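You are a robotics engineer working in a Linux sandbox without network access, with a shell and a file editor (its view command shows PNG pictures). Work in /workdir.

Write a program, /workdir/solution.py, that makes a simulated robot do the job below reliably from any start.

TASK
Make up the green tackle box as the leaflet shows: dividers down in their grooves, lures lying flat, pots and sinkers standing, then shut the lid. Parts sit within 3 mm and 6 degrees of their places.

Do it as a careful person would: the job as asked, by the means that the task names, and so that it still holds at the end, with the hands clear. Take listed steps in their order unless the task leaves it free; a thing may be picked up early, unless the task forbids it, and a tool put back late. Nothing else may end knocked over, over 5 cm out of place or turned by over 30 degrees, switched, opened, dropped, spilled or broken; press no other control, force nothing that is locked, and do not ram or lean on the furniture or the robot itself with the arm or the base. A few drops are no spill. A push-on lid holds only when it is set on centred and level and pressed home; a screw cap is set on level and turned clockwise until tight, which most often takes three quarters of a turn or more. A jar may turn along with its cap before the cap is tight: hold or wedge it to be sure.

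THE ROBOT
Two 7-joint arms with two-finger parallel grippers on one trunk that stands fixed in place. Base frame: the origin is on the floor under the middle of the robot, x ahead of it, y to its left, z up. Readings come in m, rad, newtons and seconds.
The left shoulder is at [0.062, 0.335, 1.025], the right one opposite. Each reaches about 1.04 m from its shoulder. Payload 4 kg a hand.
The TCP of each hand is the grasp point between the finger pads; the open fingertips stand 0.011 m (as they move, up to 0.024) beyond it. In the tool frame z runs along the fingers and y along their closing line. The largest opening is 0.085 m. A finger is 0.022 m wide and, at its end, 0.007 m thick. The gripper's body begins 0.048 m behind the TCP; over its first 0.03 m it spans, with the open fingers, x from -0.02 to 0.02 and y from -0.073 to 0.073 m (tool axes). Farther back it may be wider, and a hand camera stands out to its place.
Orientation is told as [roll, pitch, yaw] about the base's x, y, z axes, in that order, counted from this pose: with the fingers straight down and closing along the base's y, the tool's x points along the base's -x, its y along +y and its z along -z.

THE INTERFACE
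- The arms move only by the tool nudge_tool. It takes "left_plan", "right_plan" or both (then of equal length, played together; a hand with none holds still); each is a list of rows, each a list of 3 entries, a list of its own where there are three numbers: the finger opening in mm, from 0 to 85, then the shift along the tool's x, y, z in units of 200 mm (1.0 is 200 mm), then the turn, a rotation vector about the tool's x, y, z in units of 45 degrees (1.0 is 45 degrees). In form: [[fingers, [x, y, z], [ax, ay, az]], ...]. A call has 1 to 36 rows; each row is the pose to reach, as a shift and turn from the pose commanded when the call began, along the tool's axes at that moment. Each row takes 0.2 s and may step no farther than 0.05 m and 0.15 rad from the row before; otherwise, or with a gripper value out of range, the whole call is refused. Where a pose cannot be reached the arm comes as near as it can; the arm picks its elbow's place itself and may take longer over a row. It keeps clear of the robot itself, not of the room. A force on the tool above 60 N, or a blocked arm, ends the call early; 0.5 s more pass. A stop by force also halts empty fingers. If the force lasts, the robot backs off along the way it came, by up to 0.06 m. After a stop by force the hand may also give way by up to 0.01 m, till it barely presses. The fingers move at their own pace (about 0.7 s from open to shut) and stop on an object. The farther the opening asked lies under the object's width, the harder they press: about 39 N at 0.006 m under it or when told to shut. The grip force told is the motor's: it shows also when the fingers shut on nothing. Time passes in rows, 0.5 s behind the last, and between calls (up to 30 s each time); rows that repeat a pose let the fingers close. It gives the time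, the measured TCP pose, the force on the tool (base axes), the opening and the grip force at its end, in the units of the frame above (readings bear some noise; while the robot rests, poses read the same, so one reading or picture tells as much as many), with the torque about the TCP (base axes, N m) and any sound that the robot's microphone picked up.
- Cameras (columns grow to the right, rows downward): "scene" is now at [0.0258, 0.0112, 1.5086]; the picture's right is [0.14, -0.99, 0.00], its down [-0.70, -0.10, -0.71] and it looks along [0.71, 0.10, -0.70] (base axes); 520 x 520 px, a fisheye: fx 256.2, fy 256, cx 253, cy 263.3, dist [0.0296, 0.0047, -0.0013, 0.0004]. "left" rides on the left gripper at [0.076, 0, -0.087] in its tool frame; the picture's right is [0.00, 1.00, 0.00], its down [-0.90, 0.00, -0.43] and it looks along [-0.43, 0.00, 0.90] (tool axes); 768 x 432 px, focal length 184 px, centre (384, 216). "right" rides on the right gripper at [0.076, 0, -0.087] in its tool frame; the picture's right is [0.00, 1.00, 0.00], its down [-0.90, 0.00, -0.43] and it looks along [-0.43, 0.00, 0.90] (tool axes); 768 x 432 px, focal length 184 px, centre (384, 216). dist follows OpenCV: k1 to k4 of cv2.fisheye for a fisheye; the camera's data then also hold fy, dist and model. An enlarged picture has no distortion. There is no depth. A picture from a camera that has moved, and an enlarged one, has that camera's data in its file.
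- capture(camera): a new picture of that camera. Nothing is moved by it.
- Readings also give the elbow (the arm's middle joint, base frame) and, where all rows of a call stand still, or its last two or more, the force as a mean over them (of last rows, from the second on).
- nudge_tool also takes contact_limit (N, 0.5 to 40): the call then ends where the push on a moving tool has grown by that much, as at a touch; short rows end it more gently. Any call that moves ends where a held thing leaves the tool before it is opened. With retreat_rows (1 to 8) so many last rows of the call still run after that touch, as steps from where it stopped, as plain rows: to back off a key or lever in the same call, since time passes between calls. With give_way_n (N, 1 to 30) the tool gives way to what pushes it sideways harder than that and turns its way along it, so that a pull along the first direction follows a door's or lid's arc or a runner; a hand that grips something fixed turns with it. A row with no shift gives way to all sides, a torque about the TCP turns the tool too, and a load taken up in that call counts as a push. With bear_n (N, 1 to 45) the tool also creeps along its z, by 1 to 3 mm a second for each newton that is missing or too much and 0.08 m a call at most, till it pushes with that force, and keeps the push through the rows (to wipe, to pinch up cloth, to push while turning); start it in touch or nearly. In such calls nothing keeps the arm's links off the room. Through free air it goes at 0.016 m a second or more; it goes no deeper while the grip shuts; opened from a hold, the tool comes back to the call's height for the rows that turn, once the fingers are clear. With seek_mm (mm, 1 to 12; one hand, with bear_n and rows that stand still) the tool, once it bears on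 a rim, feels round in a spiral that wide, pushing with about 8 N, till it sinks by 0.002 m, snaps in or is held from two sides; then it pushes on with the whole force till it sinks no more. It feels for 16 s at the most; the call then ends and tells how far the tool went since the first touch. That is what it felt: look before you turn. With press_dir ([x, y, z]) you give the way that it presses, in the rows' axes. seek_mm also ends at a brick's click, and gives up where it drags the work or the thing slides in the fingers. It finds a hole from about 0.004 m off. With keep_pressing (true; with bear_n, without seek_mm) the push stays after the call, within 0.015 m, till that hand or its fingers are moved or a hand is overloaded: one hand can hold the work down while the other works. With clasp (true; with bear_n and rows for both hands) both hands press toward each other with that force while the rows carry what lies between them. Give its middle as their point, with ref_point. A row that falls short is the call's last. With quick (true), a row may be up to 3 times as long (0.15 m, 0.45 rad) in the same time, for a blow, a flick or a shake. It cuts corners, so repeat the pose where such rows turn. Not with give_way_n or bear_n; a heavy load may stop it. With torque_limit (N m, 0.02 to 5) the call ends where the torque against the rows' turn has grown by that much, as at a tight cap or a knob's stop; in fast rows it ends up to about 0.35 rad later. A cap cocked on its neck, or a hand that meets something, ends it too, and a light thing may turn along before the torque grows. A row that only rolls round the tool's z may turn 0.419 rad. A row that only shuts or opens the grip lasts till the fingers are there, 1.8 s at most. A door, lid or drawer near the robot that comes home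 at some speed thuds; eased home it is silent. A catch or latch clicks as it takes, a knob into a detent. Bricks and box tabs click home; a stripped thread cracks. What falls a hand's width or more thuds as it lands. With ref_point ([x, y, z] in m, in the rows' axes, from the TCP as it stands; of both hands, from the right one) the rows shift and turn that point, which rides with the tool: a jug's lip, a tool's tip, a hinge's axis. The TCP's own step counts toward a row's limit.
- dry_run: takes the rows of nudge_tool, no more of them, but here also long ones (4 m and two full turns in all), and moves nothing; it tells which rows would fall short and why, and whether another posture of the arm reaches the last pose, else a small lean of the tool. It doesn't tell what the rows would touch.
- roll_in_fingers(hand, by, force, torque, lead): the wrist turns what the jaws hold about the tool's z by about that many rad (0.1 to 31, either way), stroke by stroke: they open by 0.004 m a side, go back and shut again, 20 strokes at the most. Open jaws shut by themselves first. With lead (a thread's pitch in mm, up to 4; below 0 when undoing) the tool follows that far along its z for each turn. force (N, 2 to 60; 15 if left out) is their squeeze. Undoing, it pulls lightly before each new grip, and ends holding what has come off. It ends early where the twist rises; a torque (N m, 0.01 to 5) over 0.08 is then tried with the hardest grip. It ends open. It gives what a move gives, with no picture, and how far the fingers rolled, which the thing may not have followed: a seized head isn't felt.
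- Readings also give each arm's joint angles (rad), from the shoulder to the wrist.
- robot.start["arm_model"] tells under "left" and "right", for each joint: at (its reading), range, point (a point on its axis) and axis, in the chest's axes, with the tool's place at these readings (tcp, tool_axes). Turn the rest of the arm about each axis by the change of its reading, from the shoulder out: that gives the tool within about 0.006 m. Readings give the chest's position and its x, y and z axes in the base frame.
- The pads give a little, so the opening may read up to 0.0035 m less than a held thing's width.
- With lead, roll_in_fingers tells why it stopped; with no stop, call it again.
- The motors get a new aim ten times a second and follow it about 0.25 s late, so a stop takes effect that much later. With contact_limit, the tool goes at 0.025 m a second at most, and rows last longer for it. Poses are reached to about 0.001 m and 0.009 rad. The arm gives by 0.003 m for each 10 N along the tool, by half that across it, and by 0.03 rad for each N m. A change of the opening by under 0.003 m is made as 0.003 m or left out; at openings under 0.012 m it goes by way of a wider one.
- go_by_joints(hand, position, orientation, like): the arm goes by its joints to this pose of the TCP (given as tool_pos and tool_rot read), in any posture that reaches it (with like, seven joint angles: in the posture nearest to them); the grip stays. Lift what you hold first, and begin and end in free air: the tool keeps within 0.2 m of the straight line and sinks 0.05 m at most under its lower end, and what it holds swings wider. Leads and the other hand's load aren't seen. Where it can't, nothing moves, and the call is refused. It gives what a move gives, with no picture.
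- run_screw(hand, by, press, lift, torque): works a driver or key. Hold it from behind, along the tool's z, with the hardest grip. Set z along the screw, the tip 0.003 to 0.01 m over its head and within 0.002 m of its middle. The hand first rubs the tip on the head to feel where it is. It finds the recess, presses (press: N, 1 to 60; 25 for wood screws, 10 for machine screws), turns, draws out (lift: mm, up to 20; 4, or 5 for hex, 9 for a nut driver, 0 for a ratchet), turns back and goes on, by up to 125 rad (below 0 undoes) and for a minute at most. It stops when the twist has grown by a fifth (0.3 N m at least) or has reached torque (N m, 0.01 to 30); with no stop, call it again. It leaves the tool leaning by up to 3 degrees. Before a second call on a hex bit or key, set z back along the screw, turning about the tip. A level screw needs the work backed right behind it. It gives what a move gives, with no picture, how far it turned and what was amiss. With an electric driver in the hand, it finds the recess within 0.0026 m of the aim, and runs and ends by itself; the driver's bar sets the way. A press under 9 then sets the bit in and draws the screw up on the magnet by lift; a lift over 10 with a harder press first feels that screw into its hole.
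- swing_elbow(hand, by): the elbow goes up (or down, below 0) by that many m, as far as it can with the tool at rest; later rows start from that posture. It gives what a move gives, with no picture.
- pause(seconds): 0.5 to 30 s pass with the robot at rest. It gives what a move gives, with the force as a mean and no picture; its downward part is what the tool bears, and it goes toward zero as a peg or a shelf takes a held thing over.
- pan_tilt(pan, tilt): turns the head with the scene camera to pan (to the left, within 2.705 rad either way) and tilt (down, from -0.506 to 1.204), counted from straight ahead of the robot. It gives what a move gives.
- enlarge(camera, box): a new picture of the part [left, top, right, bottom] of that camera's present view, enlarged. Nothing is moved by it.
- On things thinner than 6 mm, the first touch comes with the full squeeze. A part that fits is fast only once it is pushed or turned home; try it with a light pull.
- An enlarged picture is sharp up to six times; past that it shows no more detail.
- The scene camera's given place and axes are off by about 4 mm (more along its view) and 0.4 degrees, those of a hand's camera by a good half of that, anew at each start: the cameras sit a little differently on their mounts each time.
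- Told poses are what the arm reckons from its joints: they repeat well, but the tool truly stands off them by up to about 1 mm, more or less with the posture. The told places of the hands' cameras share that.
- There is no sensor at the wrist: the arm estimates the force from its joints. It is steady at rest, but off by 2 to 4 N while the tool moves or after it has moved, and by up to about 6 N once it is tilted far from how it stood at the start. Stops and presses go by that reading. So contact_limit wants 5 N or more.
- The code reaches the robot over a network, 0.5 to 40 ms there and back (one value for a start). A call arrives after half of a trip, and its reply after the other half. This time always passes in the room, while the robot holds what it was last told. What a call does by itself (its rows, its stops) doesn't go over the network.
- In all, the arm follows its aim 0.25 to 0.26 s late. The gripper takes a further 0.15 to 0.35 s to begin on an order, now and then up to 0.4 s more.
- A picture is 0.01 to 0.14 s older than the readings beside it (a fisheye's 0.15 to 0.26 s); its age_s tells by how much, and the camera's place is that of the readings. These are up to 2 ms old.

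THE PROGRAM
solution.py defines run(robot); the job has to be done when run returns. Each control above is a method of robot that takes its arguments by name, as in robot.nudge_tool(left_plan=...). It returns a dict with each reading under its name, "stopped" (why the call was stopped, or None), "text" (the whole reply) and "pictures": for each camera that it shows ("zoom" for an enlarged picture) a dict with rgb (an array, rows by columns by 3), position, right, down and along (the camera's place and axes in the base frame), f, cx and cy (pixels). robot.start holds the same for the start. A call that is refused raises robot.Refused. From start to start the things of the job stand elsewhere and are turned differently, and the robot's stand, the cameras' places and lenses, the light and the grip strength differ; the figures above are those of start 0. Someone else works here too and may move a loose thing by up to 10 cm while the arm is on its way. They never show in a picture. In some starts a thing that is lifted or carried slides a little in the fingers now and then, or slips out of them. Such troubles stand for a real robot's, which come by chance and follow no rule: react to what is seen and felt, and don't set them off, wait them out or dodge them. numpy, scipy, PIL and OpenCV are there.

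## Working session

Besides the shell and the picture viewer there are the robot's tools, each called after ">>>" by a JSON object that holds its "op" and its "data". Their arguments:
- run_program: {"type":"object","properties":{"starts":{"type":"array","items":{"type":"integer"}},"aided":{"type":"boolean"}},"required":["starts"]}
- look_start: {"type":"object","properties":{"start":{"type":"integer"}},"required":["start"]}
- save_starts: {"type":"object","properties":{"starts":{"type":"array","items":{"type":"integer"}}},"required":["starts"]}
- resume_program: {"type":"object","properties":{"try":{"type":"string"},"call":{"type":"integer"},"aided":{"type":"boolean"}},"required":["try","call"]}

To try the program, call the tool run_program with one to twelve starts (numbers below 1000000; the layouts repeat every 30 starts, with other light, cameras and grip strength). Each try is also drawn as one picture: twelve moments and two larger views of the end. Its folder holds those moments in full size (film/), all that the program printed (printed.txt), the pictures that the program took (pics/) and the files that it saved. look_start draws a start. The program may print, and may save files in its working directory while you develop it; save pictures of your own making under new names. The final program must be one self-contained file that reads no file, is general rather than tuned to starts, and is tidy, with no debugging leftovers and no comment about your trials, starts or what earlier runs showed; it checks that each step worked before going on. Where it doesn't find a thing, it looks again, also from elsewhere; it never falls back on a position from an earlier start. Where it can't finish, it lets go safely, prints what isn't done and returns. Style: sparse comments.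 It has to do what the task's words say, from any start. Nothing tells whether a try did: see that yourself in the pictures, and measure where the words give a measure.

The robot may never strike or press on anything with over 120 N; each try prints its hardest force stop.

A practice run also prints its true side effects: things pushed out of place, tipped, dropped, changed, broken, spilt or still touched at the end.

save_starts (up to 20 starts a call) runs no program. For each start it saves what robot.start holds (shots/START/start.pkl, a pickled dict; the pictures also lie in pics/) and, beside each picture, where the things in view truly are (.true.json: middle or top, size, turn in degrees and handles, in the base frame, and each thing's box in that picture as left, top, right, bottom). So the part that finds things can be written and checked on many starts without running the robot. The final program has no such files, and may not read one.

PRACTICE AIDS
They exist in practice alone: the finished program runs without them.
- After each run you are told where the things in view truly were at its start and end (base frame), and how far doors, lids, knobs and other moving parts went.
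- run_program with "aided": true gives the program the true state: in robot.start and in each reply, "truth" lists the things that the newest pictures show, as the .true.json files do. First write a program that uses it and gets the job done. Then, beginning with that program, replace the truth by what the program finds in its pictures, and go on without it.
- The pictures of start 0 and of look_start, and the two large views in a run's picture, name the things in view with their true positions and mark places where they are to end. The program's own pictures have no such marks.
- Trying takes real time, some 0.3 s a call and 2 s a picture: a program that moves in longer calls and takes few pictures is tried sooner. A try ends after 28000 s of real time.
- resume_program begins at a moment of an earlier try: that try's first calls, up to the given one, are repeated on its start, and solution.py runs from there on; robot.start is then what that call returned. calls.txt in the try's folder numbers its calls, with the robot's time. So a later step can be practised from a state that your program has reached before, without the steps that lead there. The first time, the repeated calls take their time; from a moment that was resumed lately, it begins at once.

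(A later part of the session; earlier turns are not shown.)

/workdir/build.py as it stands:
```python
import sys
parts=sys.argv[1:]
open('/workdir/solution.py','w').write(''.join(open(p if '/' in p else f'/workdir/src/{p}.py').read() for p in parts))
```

```bash
cd /workdir; sed -n 300,560p src/e_plan.py
```

```text
                         for margin in margins])
        tight = np.where(gaps > 0.2 * MM, 3 / (1 + np.abs(gaps) / MM) - 20 * gaps + 0.7 * np.arange(len(margins))[:, None], np.inf)
        price += tight.min(0)
        openings = np.minimum(85, hold.width + np.array(margins)[tight.argmin(0)])
        for opening in set(openings):
            price[(openings == opening) & (clearance(placed(paths[:, 0], gripper(opening)), fixed) < 3 * MM)] = np.inf
        if body is not None:
            load = placed(paths[:, :3] @ inverse(hold.tool), body).reshape(len(paths), -1, 16)
            price[clearance(load, fixed) < -1.5 * MM] = np.inf
        free, found = np.flatnonzero(np.isfinite(price)), {}
        for hand in HANDS if len(free) else ():
            strain, q = self.postures(hand, paths[free][:, [0, -1]], fixed)
            best = (strain + price[free]).argmin()
            k = free[best]
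            if np.isfinite(strain[best]):
                found[hand] = Stance(strain[best] + price[k], hand, hold, poses[k], openings[k], lifts[k], q[best])
        return found

    def puts(self, kind, hold, targets, fixed):
        boxed = self.world.off_box(targets[0, :3, 3]) < 0
        margin = {"divider": 6.5, "sinker": 4}.get(kind.form, 2) if boxed else 9
        return self.stances(hold, pose(boxed * hold.drop * Z) @ targets, (margin,), fixed, kind.body)

    def move(self, thing, choices, holds):
        """The cheapest stances in which one hand takes a thing and puts it down, or None.

        Each choice is a stack of poses to put it in; a later one counts only if the earlier ones fail.
        """
        kind, fixed, picks = thing.kind, self.world.obstacles(thing), {}
        poses = spun(thing.T, 15 if kind.round else 180 if kind is DIVIDER else 360)
        first = np.array([hold.price + lean_price(poses @ hold.tool).min() for hold in holds])
        for targets in choices:
            bounds = first + [lean_price(targets @ hold.tool).min() for hold in holds]
            best, least = None, np.inf
            for k in np.argsort(bounds, kind="stable"):
                if bounds[k] >= least - (1.5 if len(holds) > 100 else 0):
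                    break
                if k not in picks:
                    picks[k] = self.stances(holds[k], poses, (17, 9, 4), fixed, kind.body, slanted=True)
                puts = self.puts(kind, holds[k], targets, fixed) if picks[k] else {}
                for hand in (hand for hand in puts if hand in picks[k]):
                    price = holds[k].price + picks[k][hand].price + puts[hand].price
                    if price < least:
                        best, least = Move(price, thing, picks[k][hand], puts[hand]), price
            if best:
                return best

    def fits(self, thing, stance):
        """Whether the fingers still have room where the thing has turned out to be."""
        path = np.array([shifted(thing.T @ stance.hold.tool, share * stance.lift) for share in (0, 0.15, 0.35)])
        return clearance(placed(path, gripper(stance.opening)), self.world.obstacles(thing)).min() > 0

    def pack(self, thing, slot):
        return self.move(thing, [self.world.releases(slot)], packing_holds(thing.kind)) if thing.fit else None

    def relay(self, thing):
        """A move that stands a thing in the open, or at least lays it there; or None."""
        return self.move(thing, self.rests(thing), packing_holds(thing.kind) + all_holds(thing.kind))

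    def overturn(self, lure):
        """A move that stands a lure on its head, leaning so far that it falls onto its other side; or None."""
        leans = [turn(Y * angle * DEG) for angle in (120, 114, 106)]
        leans = [pose(-Z * (lure.kind.cloud @ rot[2]).min(), rot) for rot in leans]
        return self.move(lure, [spots @ lean for lean in leans for spots in self.clearings(lure)[:2]], all_holds(lure.kind))

    def ahead(self, slot, loose=()):
        """A planner for the time when a slot's turn has come."""
        seats = [inverse(self.world.box) @ self.world.seat(before) for before in range(slot)]
        return self.supposing(loose=list(loose), packed=dict(enumerate(seats)))

    def gets(self, thing):
        """Whether a thing can be picked up when its turn has come, even if the lid hangs a little lower."""
        slot = self.world.seating(thing)[0]
        then = self.ahead(slot, [thing]).supposing(lid=self.world.lid + 6 * DEG)
        return bool(then.pack(thing, slot) or not self.world.racked(thing) and then.relay(thing))

    def reaches(self, slot):
        kind, fixed = LEAFLET[slot][0], self.world.obstacles()
        return any(self.puts(kind, hold, self.world.releases(slot), fixed) for hold in packing_holds(kind))

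    def reaches_all(self):
        """Whether the box can be filled and shut where it stands."""
        return all(self.ahead(slot).reaches(slot) for slot in range(len(LEAFLET))) and bool(self.lid_way())

    def shove(self, thing, seat):
        """A stance from which the fingers pinch a thing and slide it to a seat, or None."""
        fixed, found = self.world.obstacles(thing), []
        spins = spun(pose(), 15 if thing.kind.round else 360)
        for hold, margin in itertools.product(sliding_holds(thing.kind), (7, 3.5)):
            free = clearance(placed(seat @ spins @ hold.tool, gripper(min(85, hold.width + margin))), fixed) > 0.2 * MM
            for stance in self.stances(hold, thing.T @ spins[free], (margin,), fixed).values() if free.any() else ():
                found.append(stance._replace(price=stance.price + hold.price - margin / 3))
        return cheapest(found)

    def clearings(self, thing):
        """Clear places on the table, the handiest first, each in all headings."""
        spots = grid(np.arange(self.world.front + 0.09, 0.66, 0.03), np.arange(-0.4, 0.37, 0.04), [TABLE + 0.02])
        gap = clearance(rods(spots, spots + 0.15 * Z, 0)[:, None], self.world.obstacles(thing), 0.11)
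        price = np.linalg.norm(spots[:, :2] - [0.47, 0], axis=1) - 5 * gap + 0.5 * np.linalg.norm(spots - thing.place, axis=1)
        kept = []
        for k in np.argsort(price):
            if gap[k] > 0.045 and all(np.linalg.norm(spots[k] - spot) > 0.1 for spot in kept):
                kept.append(spots[k])
        return [spun(flat_pose(*spot[:2]), 30) for spot in kept[:4]]

    def rests(self, thing):
        """Stacks of poses in which to put a thing on the table: standing, or else lying so that it can be stood up next."""
        kind, clearings = thing.kind, self.clearings(thing)
        standing = [np.vstack([spots, spots @ kind.flip]) if thing.flipped else spots for spots in clearings]
        lying = [spots @ kind.fallen for spots in clearings if kind.fallen is not None]
        then = self.supposing(loose=[other for other in self.world.loose if other is not thing])
        yield from standing
        for poses in lying[:2]:
            if handy := [T for T in poses if then.move(Thing(kind, T), standing[:1], all_holds(kind))]:
                yield np.array(handy)
        yield from lying

    def touch(self, T, holds, margin, without=None):
        """The best stance at something that isn't to be lifted, or None."""
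        fixed = self.world.obstacles(without)
        return cheapest(stance._replace(price=stance.price + hold.price) for hold in holds
                        for stance in self.stances(hold, T[None], (margin,), fixed).values())

    def stroke(self, thing, by):
        """A stance of the shut fingertips on top of a thing and their way, which draws or rolls it along; or None."""
        points = apply(thing.T, skin(thing.kind)[0])
        top = np.append(thing.place[:2], points[np.linalg.norm((points - thing.place)[:, :2], axis=1) < 9 * MM, 2].max())
        axis = thing.T[:3, 2 if thing.kind.round else 0]
        rolls = unit(np.cross(axis, Z)) * (thing.kind is not DIVIDER and abs(axis[2]) < 0.7)
        way = by + rolls * (np.clip(2 * by @ rolls, -0.018, 0.018) - by @ rolls)
        way *= min(1, 0.028 / np.linalg.norm(way))
        ahead = unit(by) @ self.world.box[:3, :3]
        holds = [Hold(point, pitched(pitch, heading), 0, (-11 * np.sign(pitch), 0), point @ ahead / 16 + abs(pitch) / 12 + offset)
                 for heading in range(0, 360, 90) for pitch in (0, 20, -20) for x, y in grid((0, 4, -4, 8, -8), (0, 4, -4))
                 for point, offset in [(turn(Z * heading * DEG) @ (x, y, 0), np.hypot(x, y) / 8)] if not (pitch and x)]
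        T, fixed = pose(top, self.world.box[:3, :3]), self.world.obstacles(thing)
        for share in (1, 0.6, 0.3):
            tools = np.array([shifted(T @ hold.tool, share * way - MM * Z) for hold in holds])
            free = clearance(placed(tools, gripper(0)), fixed) > 0.2 * MM
            stance = self.touch(T, itertools.compress(holds, free), 0, thing)
            if stance:
                return stance, share * way

    def ways_out(self, thing):
        """Short ways on the table that lead a thing away from what stands next to it; the best first."""
        ways, fixed = spun(pose(), 30)[:, :3, 0] * 0.024, self.world.obstacles(thing)
        paths = np.array([[shifted(thing.T, share * way) for share in (0, 0.3, 1)] for way in ways])
        now, on_way, then = clearance(placed(paths, thing.kind.body).reshape(3 * len(ways), -1, 16), fixed, 0.05).reshape(-1, 3).T
        good = (on_way > now - MM) & (then > now + 6 * MM) & (paths[:, 2, 0, 3] > self.world.front + 0.05)
        return [ways[k] for k in np.argsort(-then)[:4] if good[k]]

    def box_places(self, toward, most):
        """Free places to draw the box to: the near ones first, and of those the most in the given direction."""
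        world = self.world
        others = np.vstack([world.room(), world.rack_body()] + [
            placed(thing.T, thing.kind.body) for thing in world.loose if world.off_box(thing.place) > 0])
        body = np.vstack([BOX_OUTSIDE, placed(lid_pose(pose(), world.lid), LID_BODY)])
        now = clearance(placed(world.box[None], body), others)[0]
        for distance in np.arange(0.044, most, 0.033):
            for way in sorted(spun(pose(), 30)[:, :3, 0], key=lambda way: -way @ toward):
                path = np.array([shifted(world.box, way * distance * share) for share in np.linspace(0.2, 1, 5)])
                on_table = apply(path[-1], corners((-123, 123), (-61, 61), 0))[:, 0].min() > world.front
                if way @ toward > 0 and on_table and clearance(placed(path, body), others).min() > min(now, 4 * MM):
                    yield path[-1]

    def lid_way(self):
        """The hand, its first posture and the style of the best way to shut the lid; or None."""
        world, found = self.world, []
        styles = list(itertools.product((-60, 60), (0, 180), (0, 20, -20), (25, 0)))
        paths = np.array([lid_path(world.box, world.lid, *style)[[0, 0, 8, 14, 21]] for style in styles])
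        paths[:, 0, 2, 3] += 0.05
        price = np.array([(pitch / 20) ** 2 + (lean == 0) for _, _, pitch, lean in styles])
        price[clearance(placed(paths, gripper(LID_OPENING)).reshape(len(paths), -1, 16), world.room()) < 0] = np.inf
        for hand in HANDS:
            strain, q = self.postures(hand, paths, world.room())
            found += zip(strain + price, [hand] * len(q), q, styles)
        least, *way = min(found, key=lambda f: f[0])
        return way if np.isfinite(least) else None

    def lookout(self, place, distance):
        """A hand, and postures in which its camera sees a place from all round, if there are any."""
        fixed, found = self.world.blocks(), []
        lid = placed(lid_pose(self.world.box, self.world.lid), LID_BODY)
        ways = [pitched(0)] + [pitched(lean, heading) for lean in (17, 34, 50) for heading in range(0, 360, 30)]
        tools = np.array([spun(pose(place - rot[:, 2] * (distance + more), rot), 30) for more in (0, 0.04, 0.09) for rot in ways])
        blind = [np.mean([hidden(eye, place[None], lid) for eye in (ring @ self.rig.mounts["left"])[::2, :3, 3]]) for ring in tools]
        gap = clearance(placed(tools, gripper(85)).reshape(len(tools), -1, 16), fixed)
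        price = 3 * lean_price(tools[:, 0]) + 6 * np.array(blind) + 25 * np.linalg.norm(tools[:, 0, :3, 3] - place, axis=1)
        free = np.flatnonzero(gap > 0.012)
        for hand, roll in itertools.product(HANDS, (0, 6)) if len(free) else ():
            strain, q = self.postures(hand, tools[free][:, [roll]], fixed)
            best = (strain + price[free]).argmin()
            found.append((strain[best] + price[free[best]], hand, q[best]))
        price, hand, q = min(found, key=lambda f: f[0], default=(np.inf, None, None))
        return (hand, [np.append(q[:6], roll) for roll in (-2.3, -0.77, 0.77, 2.3)]) if np.isfinite(price) else (None, [])

    def may_grip(self, hand, opening):
        """Whether the fingers have room to go to an opening where they are."""
        sweep = np.vstack([gripper(width) for width in np.linspace(self.rig.width(hand), opening, 5)[1:]])
        return clearance(placed(self.rig.tool(hand)[None], sweep), self.world.blocks())[0] > 2 * MM

    def low_ways(self, hand, start, goal):
        """Paths of postures, first those on which a load would do least harm if it fell: low, clear of box and edge."""
        chain, world, random = self.rig.chains[hand], self.world, np.random.default_rng(0)
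        shares = np.array([0, 0.2, 0.5, 0.8, 1])[:, None]
        bends = random.normal(size=(400, 2, 3)) * [0.13, 0.13, 0.07] * np.linspace(0, 1, 400)[:, None, None] ** 0.5
        bends[..., 2] = np.abs(bends[..., 2])
        bends = np.array([(0, 0), (1, 0), (0.75, 0.75), (0, 1), (0, 0)]) @ bends
        line = np.tile(start + shares * (goal - start), (len(bends), 1))
        T = chain.forward(line)[0]
        places = T[0, :3, 3] + shares * (T[-1] - T[0])[:3, 3] + bends
        T[:, :3, 3] = places.reshape(-1, 3)
        q, sound = chain.solve(T, line[:, 2], line)
        sound &= np.abs(q - line).max(1) < 1.2
        track = np.linspace(places[:, :-1], places[:, 1:], 4)
        risk = 1 + 20 * bends[:, 1:, 2] + np.mean(2 * (world.off_box(track) < 0.01) + 3 * (track[..., 0] < world.front + 0.08), 0)
        order = np.argsort((risk * np.linalg.norm(np.diff(places, axis=1), axis=2)).sum(1))
        return [[start, *q[5 * k + 1:5 * k + 4], goal] for k in order if sound[5 * k:5 * k + 5].all()]

    def route(self, hand, goal, load):
        """Postures that lead to the goal without touching anything. A load, in the tool's frame, goes in short, gentle legs."""
        chain, start = self.rig.chains[hand], self.rig.joints(hand)
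        fixed = np.vstack([self.world.blocks(), self.other_arm(hand)])
        body = np.vstack([gripper(self.rig.width(hand)), *load])

        def gap(a, b):
            T, links = chain.links(np.linspace(a, b, 2 + int(np.abs(a - b)[:6].max() / 0.03 + abs(a - b)[6] / 0.15)))
            return clearance(np.concatenate([links, placed(T, body)], 1), fixed).min()

        def detours(q):
            T = chain.forward(q)[0][0]
            backed, sound = chain.solve(shifted(T, -0.09 * T[:3, 2])[None], q[2], q[None])
            return [q, *backed[sound], *(q + np.outer([0.15, 0.35], [0, -1, 0, 0, 0, 0, 0])),
                    np.concatenate([q[:1] - 0.5 * q[2], PARKED[1:6], q[6:]])]

        def legs(path):
            return [(a, b) for a, b in itertools.pairwise(path) if a is not b]

        def stops(a, b):
            return np.linspace(a, b, 2 + bool(load) * int(apart(*chain.forward([a, b])[0])[0] / 0.09))[1:]

        paths = self.low_ways(hand, start, goal) if load else []
        paths += sorted(([start, a, b, goal] for a in detours(start) for b in detours(goal)),
                        key=lambda path: sum(np.abs(b - a).max() + 0.5 for a, b in legs(path)))
        paths += [[start, via, goal] for via in goal + np.random.default_rng(0).normal(0, 0.25, (80, 7)) * (np.arange(7) < 4)]
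        first, last, best = gap(start, start), gap(goal, goal), (-np.inf, None)
        for path in map(legs, paths):
            spare = np.inf
            for a, b in path[::-1]:
                have, room = gap(a, b), min(first if a is start else 1, max(last, MM) if b is goal else 1)
                spare = min(spare, have - min(room, 0.025) + 3 * MM) if have >= min(room - MM, 4 * MM) else -np.inf
                if spare <= best[0]:
                    break
            else:
                best = spare, path
            if best[0] >= 0:
                break
        if best[1] is None:
            raise Blocked("no free way for the arm")
        return [q for leg in best[1] for q in stops(*leg)]
```

```bash
cd /workdir; cat lg.sh sum.sh b.sh exp/dev.py; W=150 sh lg.sh 042_start129 | tail -70
```

```text
# brief log: lg.sh RUN [from] : drops routine lines
grep -vE "^      (see q0\.[6-9]|roll -?[0-4]\.|stock True missing \[\])|^cal |touch$" runs/$1/log.txt | awk '/^      book/ && !/LOOSE/ {next} {print}' | sed -E 's/@\[[^]]*\]//; s/ +/ /g; s/ p[0-9.]+ w[0-9.]+ o[0-9.]+//' | cut -c1-${W:-170}
# one-line digest per try: sum.sh RUNPREFIX
for d in runs/$1_start*; do echo "== ${d#runs/} $(grep -E 'withdraw$' $d/log.txt | tail -1 | cut -d' ' -f2) $(grep -E '^(Stopped|The tackle|Traceback|[A-Za-z]*Error)' $d/log.txt | cut -c1-110)"
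awk '/\] take /{match($0,/take [a-z ]*/); t=substr($0,RSTART+5,RLENGTH-5); n=split(t,a," "); t=a[n]} /^Looking again/{s=$0; sub(/Looking again: /,"",s); sub(/; the comm.*/,"",s); if (s~/left the tool/) s=(s~/in row/?"slip":"SWINGSLIP") " " t; printf "%s; ", s} /leant|pressed|rammed/{printf "LEAN%s; ", $1}' $d/log.txt | cut -c1-600; echo
grep ^END $d/log.txt | python -c "
import sys,re
for l in sys.stdin:
    P=l[4:].strip().split(' | '); bad=[]
    for p in P:
        n,v=p.split(); v=v.split(','); x,y,z,t=float(v[0]),float(v[1]),float(v[2][1:]),float(v[3][1:]); yw=float(v[4][1:]) if len(v)>4 else 0
        if (x*x+y*y)**.5>2.3 or t>5 or abs(yw)>4 or (n=='divid' and z>20): bad.append(p)
    print('   seen',len(P),'off:',bad)"; done
python /workdir/build.py a_base b_arm bb_things c_see cc_find cd_stray d_rig e_plan f_job "$@"


import pickle, inspect, traceback, time
LOG = []
class Spy:
    """dev only: keeps pictures with readings and truth"""
    def __init__(s, robot):
        s.r = robot; s.start = robot.start; s.Refused = robot.Refused; s.last = robot.start; s.tag = ''; s.truth = robot.start.get('truth'); s.n = 0
        if not all(h in s.start['pictures'] for h in HANDS):
            s.start = dict(s.start, pictures={h: robot.capture(camera=h)['pictures'][h] for h in HANDS})
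    def __getattr__(s, name):
        def call(**kw):
            r = getattr(s.r, name)(**kw); s.n += 1
            if r.get('truth'): s.truth = r['truth']
            if name in ('enlarge', 'capture'):
                p = dict(list(r['pictures'].values())[0]); p['rgb'] = cv2.imencode('.png', p['rgb'])[1] if 'look_round' in str([f.function for f in inspect.stack(0)[:4]]) else cv2.imencode('.jpg', p['rgb'],[1,95])[1]
                f = sys._getframe(1); chain = []
                while f and len(chain) < 4: chain.append(f.f_code.co_name); f = f.f_back
                LOG.append(dict(pic=p, cam=kw['camera'], tag=s.tag, by=chain[1:], n=s.n, read={k: v for k, v in s.last.items() if k not in ('pictures', 'text', 'truth', 'arm_model')}, truth=r.get('truth')))
            else:
                s.last = r
                extra = [l for l in r['text'].split('\n') if not l.startswith(('stops so far','t:', 'left', 'right', 'chest', 'head', 'truth'))]
                if extra: print('   [%d %.0fs] %s' % (s.n, r['t'], ' | '.join(extra).replace('the force on the tool changed by as much as was asked','touch').split('; the commanded')[0][:140]))
            return r
        return call
    def save(s): pickle.dump(LOG, open('log.pkl', 'wb'))
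    def things(s, name): return [t for t in s.truth if name in t['name']]
import sys

_fit=fit
def fit(T, sights, moves, blockers=()):
    r=_fit(T, sights, moves, blockers)
    if LOG and LOG[-1].get('cam','scene')!='scene' and len(sights)==1:
        LOG[-1].setdefault('fits',[]).append(dict(T0=T,T=r[0],q=r[1],camera=sights[0][0].camera,blockers=[np.float32(b) for b in blockers],shape=[k.name for k in KINDS if k.shape is sights[0][1]] or sights[0][1]))
    return r

_print=print; _out=open('log.txt','w')
def print(*a): _print(*a,file=_out,flush=True)


def report(robot, job):
    robot.capture(camera='scene'); tr=robot.truth
    if not tr or job.world.box is None: return
    t=[t for t in tr if t['name'].endswith('tackle box')][0]
    B=job.world.box.copy(); B[:3,3]=[*t['centre'][:2],TABLE]
    out=[]
    for u in tr:
        p=apply(inverse(B),u['centre'])/MM
        if not any(k.name in u['name'] for k in KINDS) or 'holder' in u['name']: continue
        e=min([(p[:2]-[groove(n),r*ROW] for k,r,n in LEAFLET if k.name in u['name'])][0],key=np.linalg.norm)
        out.append(f"{u['name'].split()[1][:5]} {e[0]:.0f},{e[1]:.0f},z{p[2]:.0f},t{u['tilt']}"+(f",y{(u['yaw']-t['yaw']+90)%180-90:.0f}" if 'lure' in u['name'] else ''))
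    print('END',' | '.join(out))

def brief(a,job):
    w=job.world
    if isinstance(a,Thing): return f"{a.kind.name}@{np.round(a.place,3)}"+(f" box{np.round(apply(inverse(w.box),a.place)/MM)}" if w.off_box(a.place)<0.03 else '')+('' if a.upright else f' tilt{np.arccos(np.clip(a.T[2,2],-1,1))/DEG:.0f}')
    if isinstance(a,Stance): return f"{a.hand} p{a.price:.1f} w{a.hold.width} o{a.opening} lean{np.arccos(-(a.T@a.hold.tool)[2,2].clip(-1,1))/DEG:.0f}"
    if isinstance(a,np.ndarray) and a.size<4: return str(np.round(a,3))
    if isinstance(a,(int,str)): return str(a)
    return ''
def trace(cls,name,after=None):
    f=getattr(cls,name)
    def g(self,*a,**k):
        spy=self.rig.robot
        if not after: print(f"[{spy.n} {spy.last['t']:.0f}s] {name}",*[brief(x,self) for x in a])
        if name in('take','flatten'): spy.tag=a[0].kind.name
        r=f(self,*a,**k)
        if after: after(self,r,*a)
        return r
    setattr(cls,name,g)
for n in 'fetch turn_over survey confirm search inspect take put set_down coax shove prepare flatten draw_box lower_lid latch make_room clear check withdraw'.split(): trace(Job,n)
def truth_of(job,kind,place):
    c=[t for t in job.rig.robot.truth or [] if kind.name in t['name'] and 'holder' not in t['name']]
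    return min(c,key=lambda t:np.linalg.norm(place-t['centre']),default=None)
def a_see(job,r,thing,*a):
    t=truth_of(job,thing.kind,thing.place)
    print(f"      see q{thing.quality:.2f}",*([np.round((thing.place-t['centre'])[:2]/MM,1),f"t{t['tilt']}"] if t else []))
trace(Job,'see',a_see)
trace(Job,'see_roll',lambda job,r,*a:print(f'      roll {r/DEG:.1f}'))
_grip=Rig.grip
def grip(self,hand,opening):
    r=_grip(self,hand,opening)
    if sys._getframe(1).f_code.co_name=='pinch' and self.now[hand+'_grip_force']>0: print(f"      pinch {opening:.1f}->{r:.1f} {self.now[hand+'_grip_force']:.0f}N",np.round(self.now[hand+'_force']))
    return r
Rig.grip=grip
def a_book(job,r,thing):
    w=job.world; s=min([s for s in range(15) if LEAFLET[s][0] is thing.kind],key=lambda s:apart(w.seat(s),thing.T)[0]); D=inverse(w.seat(s))@thing.T
    if w.off_box(thing.place)<0: print('      book',s,np.round(D[:3,3]/MM,1),round(np.arcsin(D[1,0])/DEG,1)*(not thing.kind.round),f'q{thing.quality:.2f}','LOOSE' if thing in w.loose else '')
trace(Job,'book',a_book)
def a_survey(job,r):
    w=job.world
    if not any('world0' in e for e in LOG): LOG.append(dict(world0=dict(front=w.front,wall=w.wall,box=w.box,lid=w.lid,rack=w.rack,cards=w.cards,loose=[(t.kind.name,t.T) for t in w.loose])))
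trace(Job,'survey',a_survey)
trace(Job,'take_stock',lambda job,r,*a:print('      stock',r,'missing',[k.name for k in job.world.missing().elements()],'lid',job.world.lid and round(job.world.lid/DEG),' '.join(f'{t.kind.name[:3]}{t.quality:.2f}' for t in job.world.loose if t.kind is not DIVIDER)))
_look_round=Job.look_round
def look_round(self,place,region,*a):
    v=_look_round(self,place,region,*a); w=self.world
    LOG.append(dict(round=[(x.camera,x.blockers) for x in v],place=place,truth=self.rig.robot.truth,tag='round',world=dict(front=w.front,wall=w.wall,box=w.box,lid=w.lid,rack=w.rack,cards=w.cards,packed=dict(w.packed),loose=[(t.kind.name,t.T,t.sure) for t in w.loose])))
    return v
Job.look_round=look_round
_locate=locate
def locate(kind,views,place,reach,world):
    t=time.time(); F=_locate(kind,views,place,reach,world)
    for r in F[:1]:
        u=truth_of(JOBS[-1],kind,r.place)
        print('      locate',kind.name,np.round(apply(inverse(world.box),r.place)/MM),f't{r.tilt/DEG:.0f} q{r.quality:.2f}',*(['err',np.round((r.place-u['centre'])/MM),f"t{u['tilt']}"] if u else []),f'{time.time()-t:.1f}s')
    if not F: print('      locate',kind.name,'-')
    return F
JOBS=[]
_init=Job.__init__
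def init(self,robot): _init(self,robot); JOBS.append(self)
Job.__init__=init
_step=Job.step
def step(self):
    if self.rig.robot.last['t']>TMAX: raise Stuck('dev time limit')
    return _step(self)
Job.step=step; TMAX=2000
_cal=Rig.calibrate
def cal(self,h):
    r=_cal(self,h); print('cal',h,round(r[0],2),(r[1][:3,3]/MM).round(1)); return r
Rig.calibrate=cal
_run=run
def run(robot):
    robot=Spy(robot)
    try:
        main(robot); report(robot,JOBS[-1])
    except Exception:
        print(traceback.format_exc())
    robot.save()
main=_run
_likeness=likeness
def likeness(a,b):
    r=_likeness(a,b); _out.write(f' like{r:.2f}'); return r
[854 1366s] clear sinker box[-107. -27. 15.]
[854 1366s] take divider box[-96. -29. 19.] right lean0
Looking again: something is in the fingers' way
[868 1409s] survey
 stock True missing ['divider'] lid 129 red0.85 sin0.87
[875 1412s] inspect
 locate divider [-96. -29. 19.] t0 q0.87 err [-1. 0. -1.] t0 4.2s
 locate sinker -
 locate divider [-96. -30. 19.] t0 q0.78 err [-2. -0. -1.] t0 1.5s
 locate sinker [-107. -27. 15.] t0 q0.85 err [-0. 0. -3.] t0 4.4s
 book 3 [-0.1 -1. 29.5] -0.0 q0.78 LOOSE
 book 14 [1.4 2.7 0. ] 0.0 q0.85 LOOSE
[893 1460s] clear divider box[-96. -30. 19.] tilt180
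[893 1460s] coax divider box[-96. -30. 19.] tilt180 left lean0 [ 0.001 -0.022 0. ]
[907 1512s] inspect
 locate divider [-96. -29. 19.] t0 q0.90 err [-1. 0. -1.] t0 5.0s
 locate sinker -
 locate divider [-96. -31. 19.] t180 q0.80 err [-3. 0. -1.] t0 1.4s
 locate sinker [-107. -27. 15.] t0 q0.87 err [-1. 0. -3.] t0 3.4s
 book 14 [1.3 2.7 0. ] -0.0 q0.87 LOOSE
[925 1564s] clear sinker box[-107. -27. 15.]
[925 1564s] take divider box[-96. -29. 19.] right lean0
Looking again: something is in the fingers' way
[937 1604s] survey
 stock True missing ['divider'] lid 129 red0.85 sin0.87
[944 1608s] inspect
 locate divider [-96. -29. 19.] t0 q0.89 err [-1. 0. -1.] t0 3.1s
 locate sinker -
 locate divider [-96. -32. 19.] t180 q0.76 err [-4. -0. -1.] t0 1.6s
 locate sinker -
 book 3 [-0.2 -2.3 30.2] 0.0 q0.76 LOOSE
[962 1652s] clear divider box[-96. -32. 19.] tilt180
[962 1652s] coax divider box[-96. -32. 19.] tilt180 left lean0 [ 0.002 -0.012 0. ]
[972 1691s] inspect
 locate divider [-96. -33. 19.] t0 q0.77 err [-5. 0. -1.] t0 4.7s
 locate sinker -
 locate divider [-96. -29. 19.] t0 q0.89 err [-1. -0. -1.] t0 1.5s
 locate sinker [-107. -26. 15.] t0 q0.83 err [-0. -0. -3.] t0 4.4s
 book 14 [1.7 3.1 0. ] -0.0 q0.83 LOOSE
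[990 1742s] clear sinker box[-107. -26. 15.]
[990 1742s] take divider box[-96. -30. 19.] right lean0
Looking again: something is in the fingers' way
[1002 1784s] survey
 stock True missing ['divider'] lid 129 red0.85 sin0.83
[1009 1787s] inspect
 locate divider [-96. -29. 19.] t0 q0.89 err [-1. -0. -1.] t0 5.0s
 locate sinker -
 locate divider [-96. -29. 19.] t0 q0.89 err [-1. -0. -1.] t0 2.0s
 locate sinker [-107. -26. 15.] t0 q0.85 err [-1. 0. -3.] t0 3.4s
 book 14 [2. 3.2 0. ] -0.0 q0.85 LOOSE
[1027 1836s] clear sinker box[-107. -26. 15.]
[1027 1836s] take divider box[-96. -30. 19.] right lean0
Looking again: something is in the fingers' way
[1040 1882s] survey
 stock True missing ['divider'] lid 129 red0.85 sin0.85
[1047 1886s] inspect
 locate divider [-96. -29. 19.] t0 q0.89 err [-0. -0. -1.] t0 5.1s
 locate sinker -
 locate divider [-96. -29. 19.] t0 q0.89 err [-1. -1. -1.] t0 1.5s
 locate sinker [-103. -27. 17.] t18 q0.77 err [-1. -4. -1.] t0 2.7s
 locate sinker [-106. -26. 15.] t0 q0.74 err [-1. -0. -3.] t0 2.8s
 book 14 [2.5 3.4 0. ] -0.0 q0.74 LOOSE
[1074 1956s] clear sinker box[-106. -26. 15.]
[1074 1956s] take divider box[-96. -30. 19.] right lean0
Looking again: something is in the fingers' way
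[1086 2001s] survey
 stock True missing ['divider'] lid 129 red0.85 sin0.74
Stopped: dev time limit. Not done: divider, red bead pot, sinker, shutting the lid.
[1093 2005s] withdraw
END divid 1,0,z19,t0 | divid 0,-0,z19,t0 | divid 0,-1,z19,t0 | divid 1,-0,z19,t0 | divid -0,-0,z19,t0 | divid 1,0,z19,t0 | minno -0,-1,z12,t3,y0 | pop
```

```bash
cd /workdir; W=150 sh lg.sh 042_start129 | awk '/take sinker/{f=1} f' | head -90
```

```text
[445 543s] take sinker left lean45
 pinch 10.8->16.1 20N [-2. 0. -1.]
[459 567s] put left lean45
[477 592s] take sinker left lean45
 pinch 10.8->16.1 19N [ 1. 2. -2.]
[492 608s] put left lean45
[510 625s] take sinker right lean45
 pinch 10.8->16.3 20N [1. 2. 1.]
[523 648s] put right lean45
 book 14 [1.5 1.9 0. ] 0.0 q0.72 LOOSE
[543 671s] clear sinker box[-107. -28. 15.]
[543 671s] take red bead pot box[-72. -29. 17.] left lean45
 pinch 22.0->27.6 18N [-2. -1. -0.]
[559 722s] put left lean45
[570 741s] inspect
 locate sinker [-104. -27. 17.] t14 q0.82 err [ 0. -3. -1.] t0 3.8s
 locate sinker -
 locate sinker [-104. -27. 17.] t14 q0.82 err [ 0. -3. -1.] t0 4.9s
[588 787s] inspect
 locate sinker [-108. -28. 15.] t0 q0.86 err [-0. 1. -3.] t0 4.2s
 book 14 [1. 2. 0.] -0.0 q0.86 LOOSE
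[596 809s] clear sinker box[-108. -28. 15.]
[596 809s] shove sinker box[-108. -28. 15.] left lean45
Looking again: the sinker isn't where it was
[604 830s] survey
[611 834s] inspect
[620 860s] confirm sinker tilt101
 locate sinker -
[629 880s] survey
[636 886s] confirm sinker tilt101
 locate sinker -
[645 908s] survey
[652 914s] confirm sinker
 locate sinker -
[661 935s] survey
[668 940s] confirm sinker tilt101
 locate sinker -
[679 964s] survey
[686 970s] confirm sinker tilt101
 locate sinker -
[696 993s] survey
[704 999s] confirm sinker tilt101
 locate sinker -
[713 1022s] survey
 stock True missing ['sinker'] lid 129 red0.85
[720 1026s] search [0.547 0.136 0.75 ]
 locate sinker [-107. -27. 15.] t0 q0.88 err [-0. 0. -3.] t0 4.6s
 book 14 [1.4 2. 0. ] 0.0 q0.88 LOOSE
[729 1049s] clear sinker box[-107. -27. 15.]
[729 1049s] take divider box[-96. -29. 19.] right lean0
Looking again: something is in the fingers' way
[743 1097s] survey
 stock True missing ['divider'] lid 129 red0.85 sin0.88
[750 1100s] inspect
 locate divider [-96. -29. 19.] t0 q0.87 err [-1. 0. -1.] t0 5.7s
 locate sinker -
 locate divider [-96. -29. 19.] t0 q0.89 err [-1. -0. -1.] t0 3.1s
 locate sinker [-108. -27. 15.] t0 q0.87 err [-1. 0. -3.] t0 5.5s
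 book 14 [1.1 2.3 0. ] -0.0 q0.87 LOOSE
[768 1150s] clear sinker box[-108. -27. 15.]
[768 1150s] shove sinker box[-108. -27. 15.] left lean45
Looking again: the sinker isn't where it was
[777 1174s] survey
 stock True missing ['sinker'] lid 129 red0.85
[784 1178s] inspect
 locate sinker [-104. -28. 17.] t17 q0.78 err [-2. -3. -1.] t0 4.0s
 locate sinker -
 locate sinker [-104. -28. 17.] t17 q0.78 err [-2. -3. -1.] t0 4.6s
[802 1225s] search [0.547 0.135 0.75 ]
 locate sinker -
[810 1250s] inspect
 locate sinker [-107. -27. 15.] t0 q0.86 err [-1. 0. -3.] t0 4.8s
 book 14 [1.3 2.3 0. ] -0.0 q0.86 LOOSE
[818 1272s] clear sinker box[-107. -27. 15.]
[818 1272s] take divider box[-96. -30. 19.] right lean0
Looking again: something is in the fingers' way
[829 1317s] survey
 stock True missing ['divider'] lid 129 red0.85 sin0.86
[836 1320s] inspect
 locate divider [-96. -29. 19.] t0 q0.90 err [-1. 0. -1.] t0 3.8s
 locate sinker [-107. -27. 15.] t0 q0.72 err [-1. 0. -3.] t0 3.1s
 locate divider [-96. -31. 19.] t180 q0.78 err [-3. -0. -1.] t0 1.6s
 locate sinker [-107. -27. 15.] t0 q0.87 err [-1. 0. -3.] t0 3.5s
 book 14 [1.2 2.4 0. ] -0.0 q0.87 LOOSE
[854 1366s] clear sinker box[-107. -27. 15.]
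[854 1366s] take divider box[-96. -29. 19.] right lean0
Looking again: something is in the fingers' way
[868 1409s] survey
 stock True missing ['divider'] lid 129 red0.85 sin0.87
[875 1412s] inspect
```

```bash
cd /workdir; W=150 sh lg.sh 042_start130 | awk '/take sinker/{f=1} f' | head -100; for s in 122 125 126 127 128 131; do echo $s; grep -A12 "put .* w16.3" runs/042_start$s/log.txt | grep -E "book 1[234]|see q" | tr '\n' ' ' | sed -E 's/ +/ /g' | cut -c1-400; echo; done
```

```text
[463 592s] take sinker right lean45
 pinch 10.8->16.3 18N [ 1. -4. -1.]
[479 613s] put right lean45
 book 12 [ 0.8 -2.2 -0. ] -0.0 q0.66 LOOSE
[497 638s] clear sinker box[85. 27. 15.]
[497 638s] take divider box[96. 29. 19.] left lean0
Looking again: something is in the fingers' way
[510 683s] survey
 stock True missing ['divider'] lid 125 sin0.66 sin0.79 sin0.69
[517 685s] inspect
 locate divider [95. 30. 20.] t178 q0.79 err [1. 1. 1.] t0 5.9s
 locate sinker -
 locate divider [96. 29. 19.] t0 q0.83 err [ 0. -0. -1.] t0 3.7s
 locate sinker -
[536 739s] inspect
 locate sinker -
[544 764s] search [0.514 0.25 0.75 ]
 locate sinker -
[555 792s] search [0.606 0.145 0.75 ]
 locate sinker -
[563 815s] search [0.35 0.499 0.75 ]
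 locate sinker -
[573 841s] search [0.35 0.299 0.75 ]
 locate sinker -
[581 863s] search [0.35 0.099 0.75 ]
 locate sinker -
[590 887s] search [ 0.35 -0.101 0.75 ]
 locate sinker -
[600 917s] search [ 0.35 -0.301 0.75 ]
 locate sinker -
[608 938s] search [ 0.35 -0.501 0.75 ]
 locate sinker [ 512. -354. 13.] t85 q0.46 err [ -19. -295. -0.] t0 3.8s
 locate sinker -
 locate sinker [ 512. -354. 13.] t85 q0.46 err [ -19. -295. -0.] t0 4.1s
[625 982s] search [0.54 0.499 0.75 ]
 locate sinker -
[634 1010s] search [0.54 0.299 0.75 ]
 locate sinker -
[642 1032s] search [0.54 0.099 0.75 ]
 locate sinker [85. 27. 15.] t0 q0.80 err [ 0. -0. -2.] t0 6.8s
 book 12 [ 0.6 -2.5 0. ] -0.0 q0.80 LOOSE
[651 1056s] clear sinker box[85. 27. 15.]
[651 1056s] shove sinker box[85. 27. 15.] left lean45
Looking again: the sinker isn't where it was
[660 1077s] survey
[667 1084s] inspect
[676 1111s] confirm sinker tilt101
 locate sinker -
[686 1133s] survey
[693 1138s] confirm sinker tilt101
 locate sinker -
[704 1161s] survey
[712 1169s] confirm sinker box[-124. -7. 8.] tilt101
 locate sinker -
[721 1191s] survey
 stock True missing ['sinker'] lid 125 sin0.79 sin0.72
[728 1201s] search [0.509 0.039 0.75 ]
 locate sinker -
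[736 1222s] inspect
 locate sinker -
[744 1240s] search [0.514 0.25 0.75 ]
 locate sinker -
[754 1267s] search [0.606 0.145 0.75 ]
 locate sinker [83. 21. 18.] t44 q0.50 err [-6. -3. 0.] t0 5.5s
 locate sinker -
 locate sinker [83. 21. 18.] t44 q0.50 err [-6. -3. 0.] t0 5.7s
[773 1315s] search [0.35 0.499 0.75 ]
 locate sinker -
[783 1346s] search [0.35 0.299 0.75 ]
 locate sinker -
[791 1367s] search [0.35 0.099 0.75 ]
 locate sinker -
[800 1390s] search [ 0.35 -0.101 0.75 ]
 locate sinker -
[809 1416s] search [ 0.35 -0.301 0.75 ]
 locate sinker -
[817 1436s] search [ 0.35 -0.501 0.75 ]
 locate sinker [ 518. -350. 8.] t101 q0.44 err [ -12. -297. -6.] t0 3.2s
 locate sinker -
 locate sinker [ 518. -350. 8.] t101 q0.44 err [ -12. -297. -6.] t0 3.3s
 locate sinker -
 locate sinker [ 518. -350. 8.] t101 q0.44 err [ -12. -297. -6.] t0 3.3s
 locate sinker -
 locate sinker [ 518. -350. 8.] t101 q0.44 err [ -12. -297. -6.] t0 3.3s
[852 1523s] search [0.54 0.499 0.75 ]
 locate sinker -
[861 1550s] search [0.54 0.299 0.75 ]
 locate sinker -
[869 1571s] search [0.54 0.099 0.75 ]
 locate sinker [85. 27. 15.] t0 q0.80 err [ 0. -0. -2.] t0 4.4s
 book 12 [ 0.6 -2.3 0. ] 0.0 q0.80 LOOSE
[878 1594s] clear sinker box[85. 27. 15.]
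[878 1594s] take divider box[96. 29. 19.] left lean0
Looking again: something is in the fingers' way
[894 1642s] survey
 stock True missing ['divider'] lid 125 sin0.80 sin0.83 sin0.72
[901 1645s] inspect
 locate divider [95. 31. 20.] t179 q0.78 err [1. 1. 1.] t0 3.9s
 locate sinker -
 locate divider [96. 30. 19.] t0 q0.85 err [ 0. 0. -0.] t0 2.8s
122
 see q0.70 [ 0.2 -0.5] t0 book 12 [-0.3 -0.5 -0. ] -0.0 q0.70 see q0.77 [0.1 0.2] t0 see q0.62 [0.1 0.4] t0 see q0.71 [-0.1 0. ] t0 book 13 [-0.2 -0.1 -0. ] 0.0 q0.71 see q0.75 [0.5 0.6] t0 see q0.72 [0.1 0.5] t0 see q0.74 [0.2 0.3] t0 book 14 [-0.1 1.3 0. ] 0.0 q0.74 

125
 see q0.73 [-0.2 -0.8] t0 book 12 [ 0.1 0.7 -0. ] 0.0 q0.73 see q0.72 [-0.4 0.1] t0 see q0.66 [-0.3 -0.4] t0 see q0.74 [ 1. -0.9] t0 book 13 [-0.2 -0.3 -0. ] 0.0 q0.74 see q0.76 [-1.1 -0.4] t0 see q0.66 [-0.7 -0.5] t0 see q0.73 [-0.5 -0.2] t0 book 14 [-0.4 0.2 -0. ] -0.0 q0.73 

126
 see q0.70 [ 0.5 -0.5] t0 book 12 [-0.2 -0.8 -0. ] -0.0 q0.70 see q0.74 [-0.6 0.2] t0 see q0.61 [-1. -0.4] t0 see q0.60 [ 0.1 -0.4] t0 see q0.68 [-1. -0.1] t0 see q0.63 [-1.2 -0.2] t0 see q0.70 [-0.5 0.4] t0 book 13 [-0.3 0.5 -0. ] -0.0 q0.70 see q0.71 [-0.6 0.6] t0 see q0.64 [-0.4 0.2] t0 see q0.63 [ 0.1 -0.3] t0 see q0.68 [-0.3 -0. ] t0 see q0.63 [-0.6 -0.1] t0 see q0.70 [-0.9 0.4] t0 book 14 [ 

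127
 see q0.70 [ 0.9 -0.6] t0 book 12 [-1. -0.9 -0. ] 0.0 q0.70 see q0.77 [ 0.3 -0.6] t0 see q0.66 [ 0.1 -0.8] t0 see q0.68 [ 0.5 -0.7] t0 book 13 [-0.8 -0.3 -0. ] 0.0 q0.68 see q0.70 [ 0.3 -0.3] t0 see q0.63 [ 0.2 -0.3] t0 see q0.70 [0.3 0.2] t0 book 14 [ 0.2 -0.1 -0. ] -0.0 q0.70 

128
 see q0.69 [-1.2 0.5] t0 book 12 [-0.2 -0.2 -0. ] -0.0 q0.69 see q0.73 [ 0.5 -0.5] t0 see q0.69 [ 0.5 -0.6] t0 see q0.75 [0.5 0.5] t0 see q0.67 [0.2 0.9] t0 see q0.71 [-1.3 1.2] t0 book 13 [-1. 1.3 -0. ] -0.0 q0.71 see q0.43 [-1.6 8.8] t90 see q0.72 [-0.4 -0.4] t0 book 14 [-0.1 -0.1 -0. ] 0.0 q0.72 

131
 see q0.64 [0. 0.2] t0 book 12 [-0.7 -0.6 -0. ] 0.0 q0.64 see q0.63 [0. 0.1] t0 see q0.62 [ 0.2 -0. ] t0 see q0.72 [ 0.2 -0.5] t0 book 13 [-1.3 -1.3 -0. ] 0.0 q0.72 see q0.76 [-0.6 0.1] t0 see q0.63 [0.3 0.1] t0 see q0.75 [-0.4 -0.1] t0 book 14 [-0.4 1.1 -0. ] -0.0 q0.75 
```

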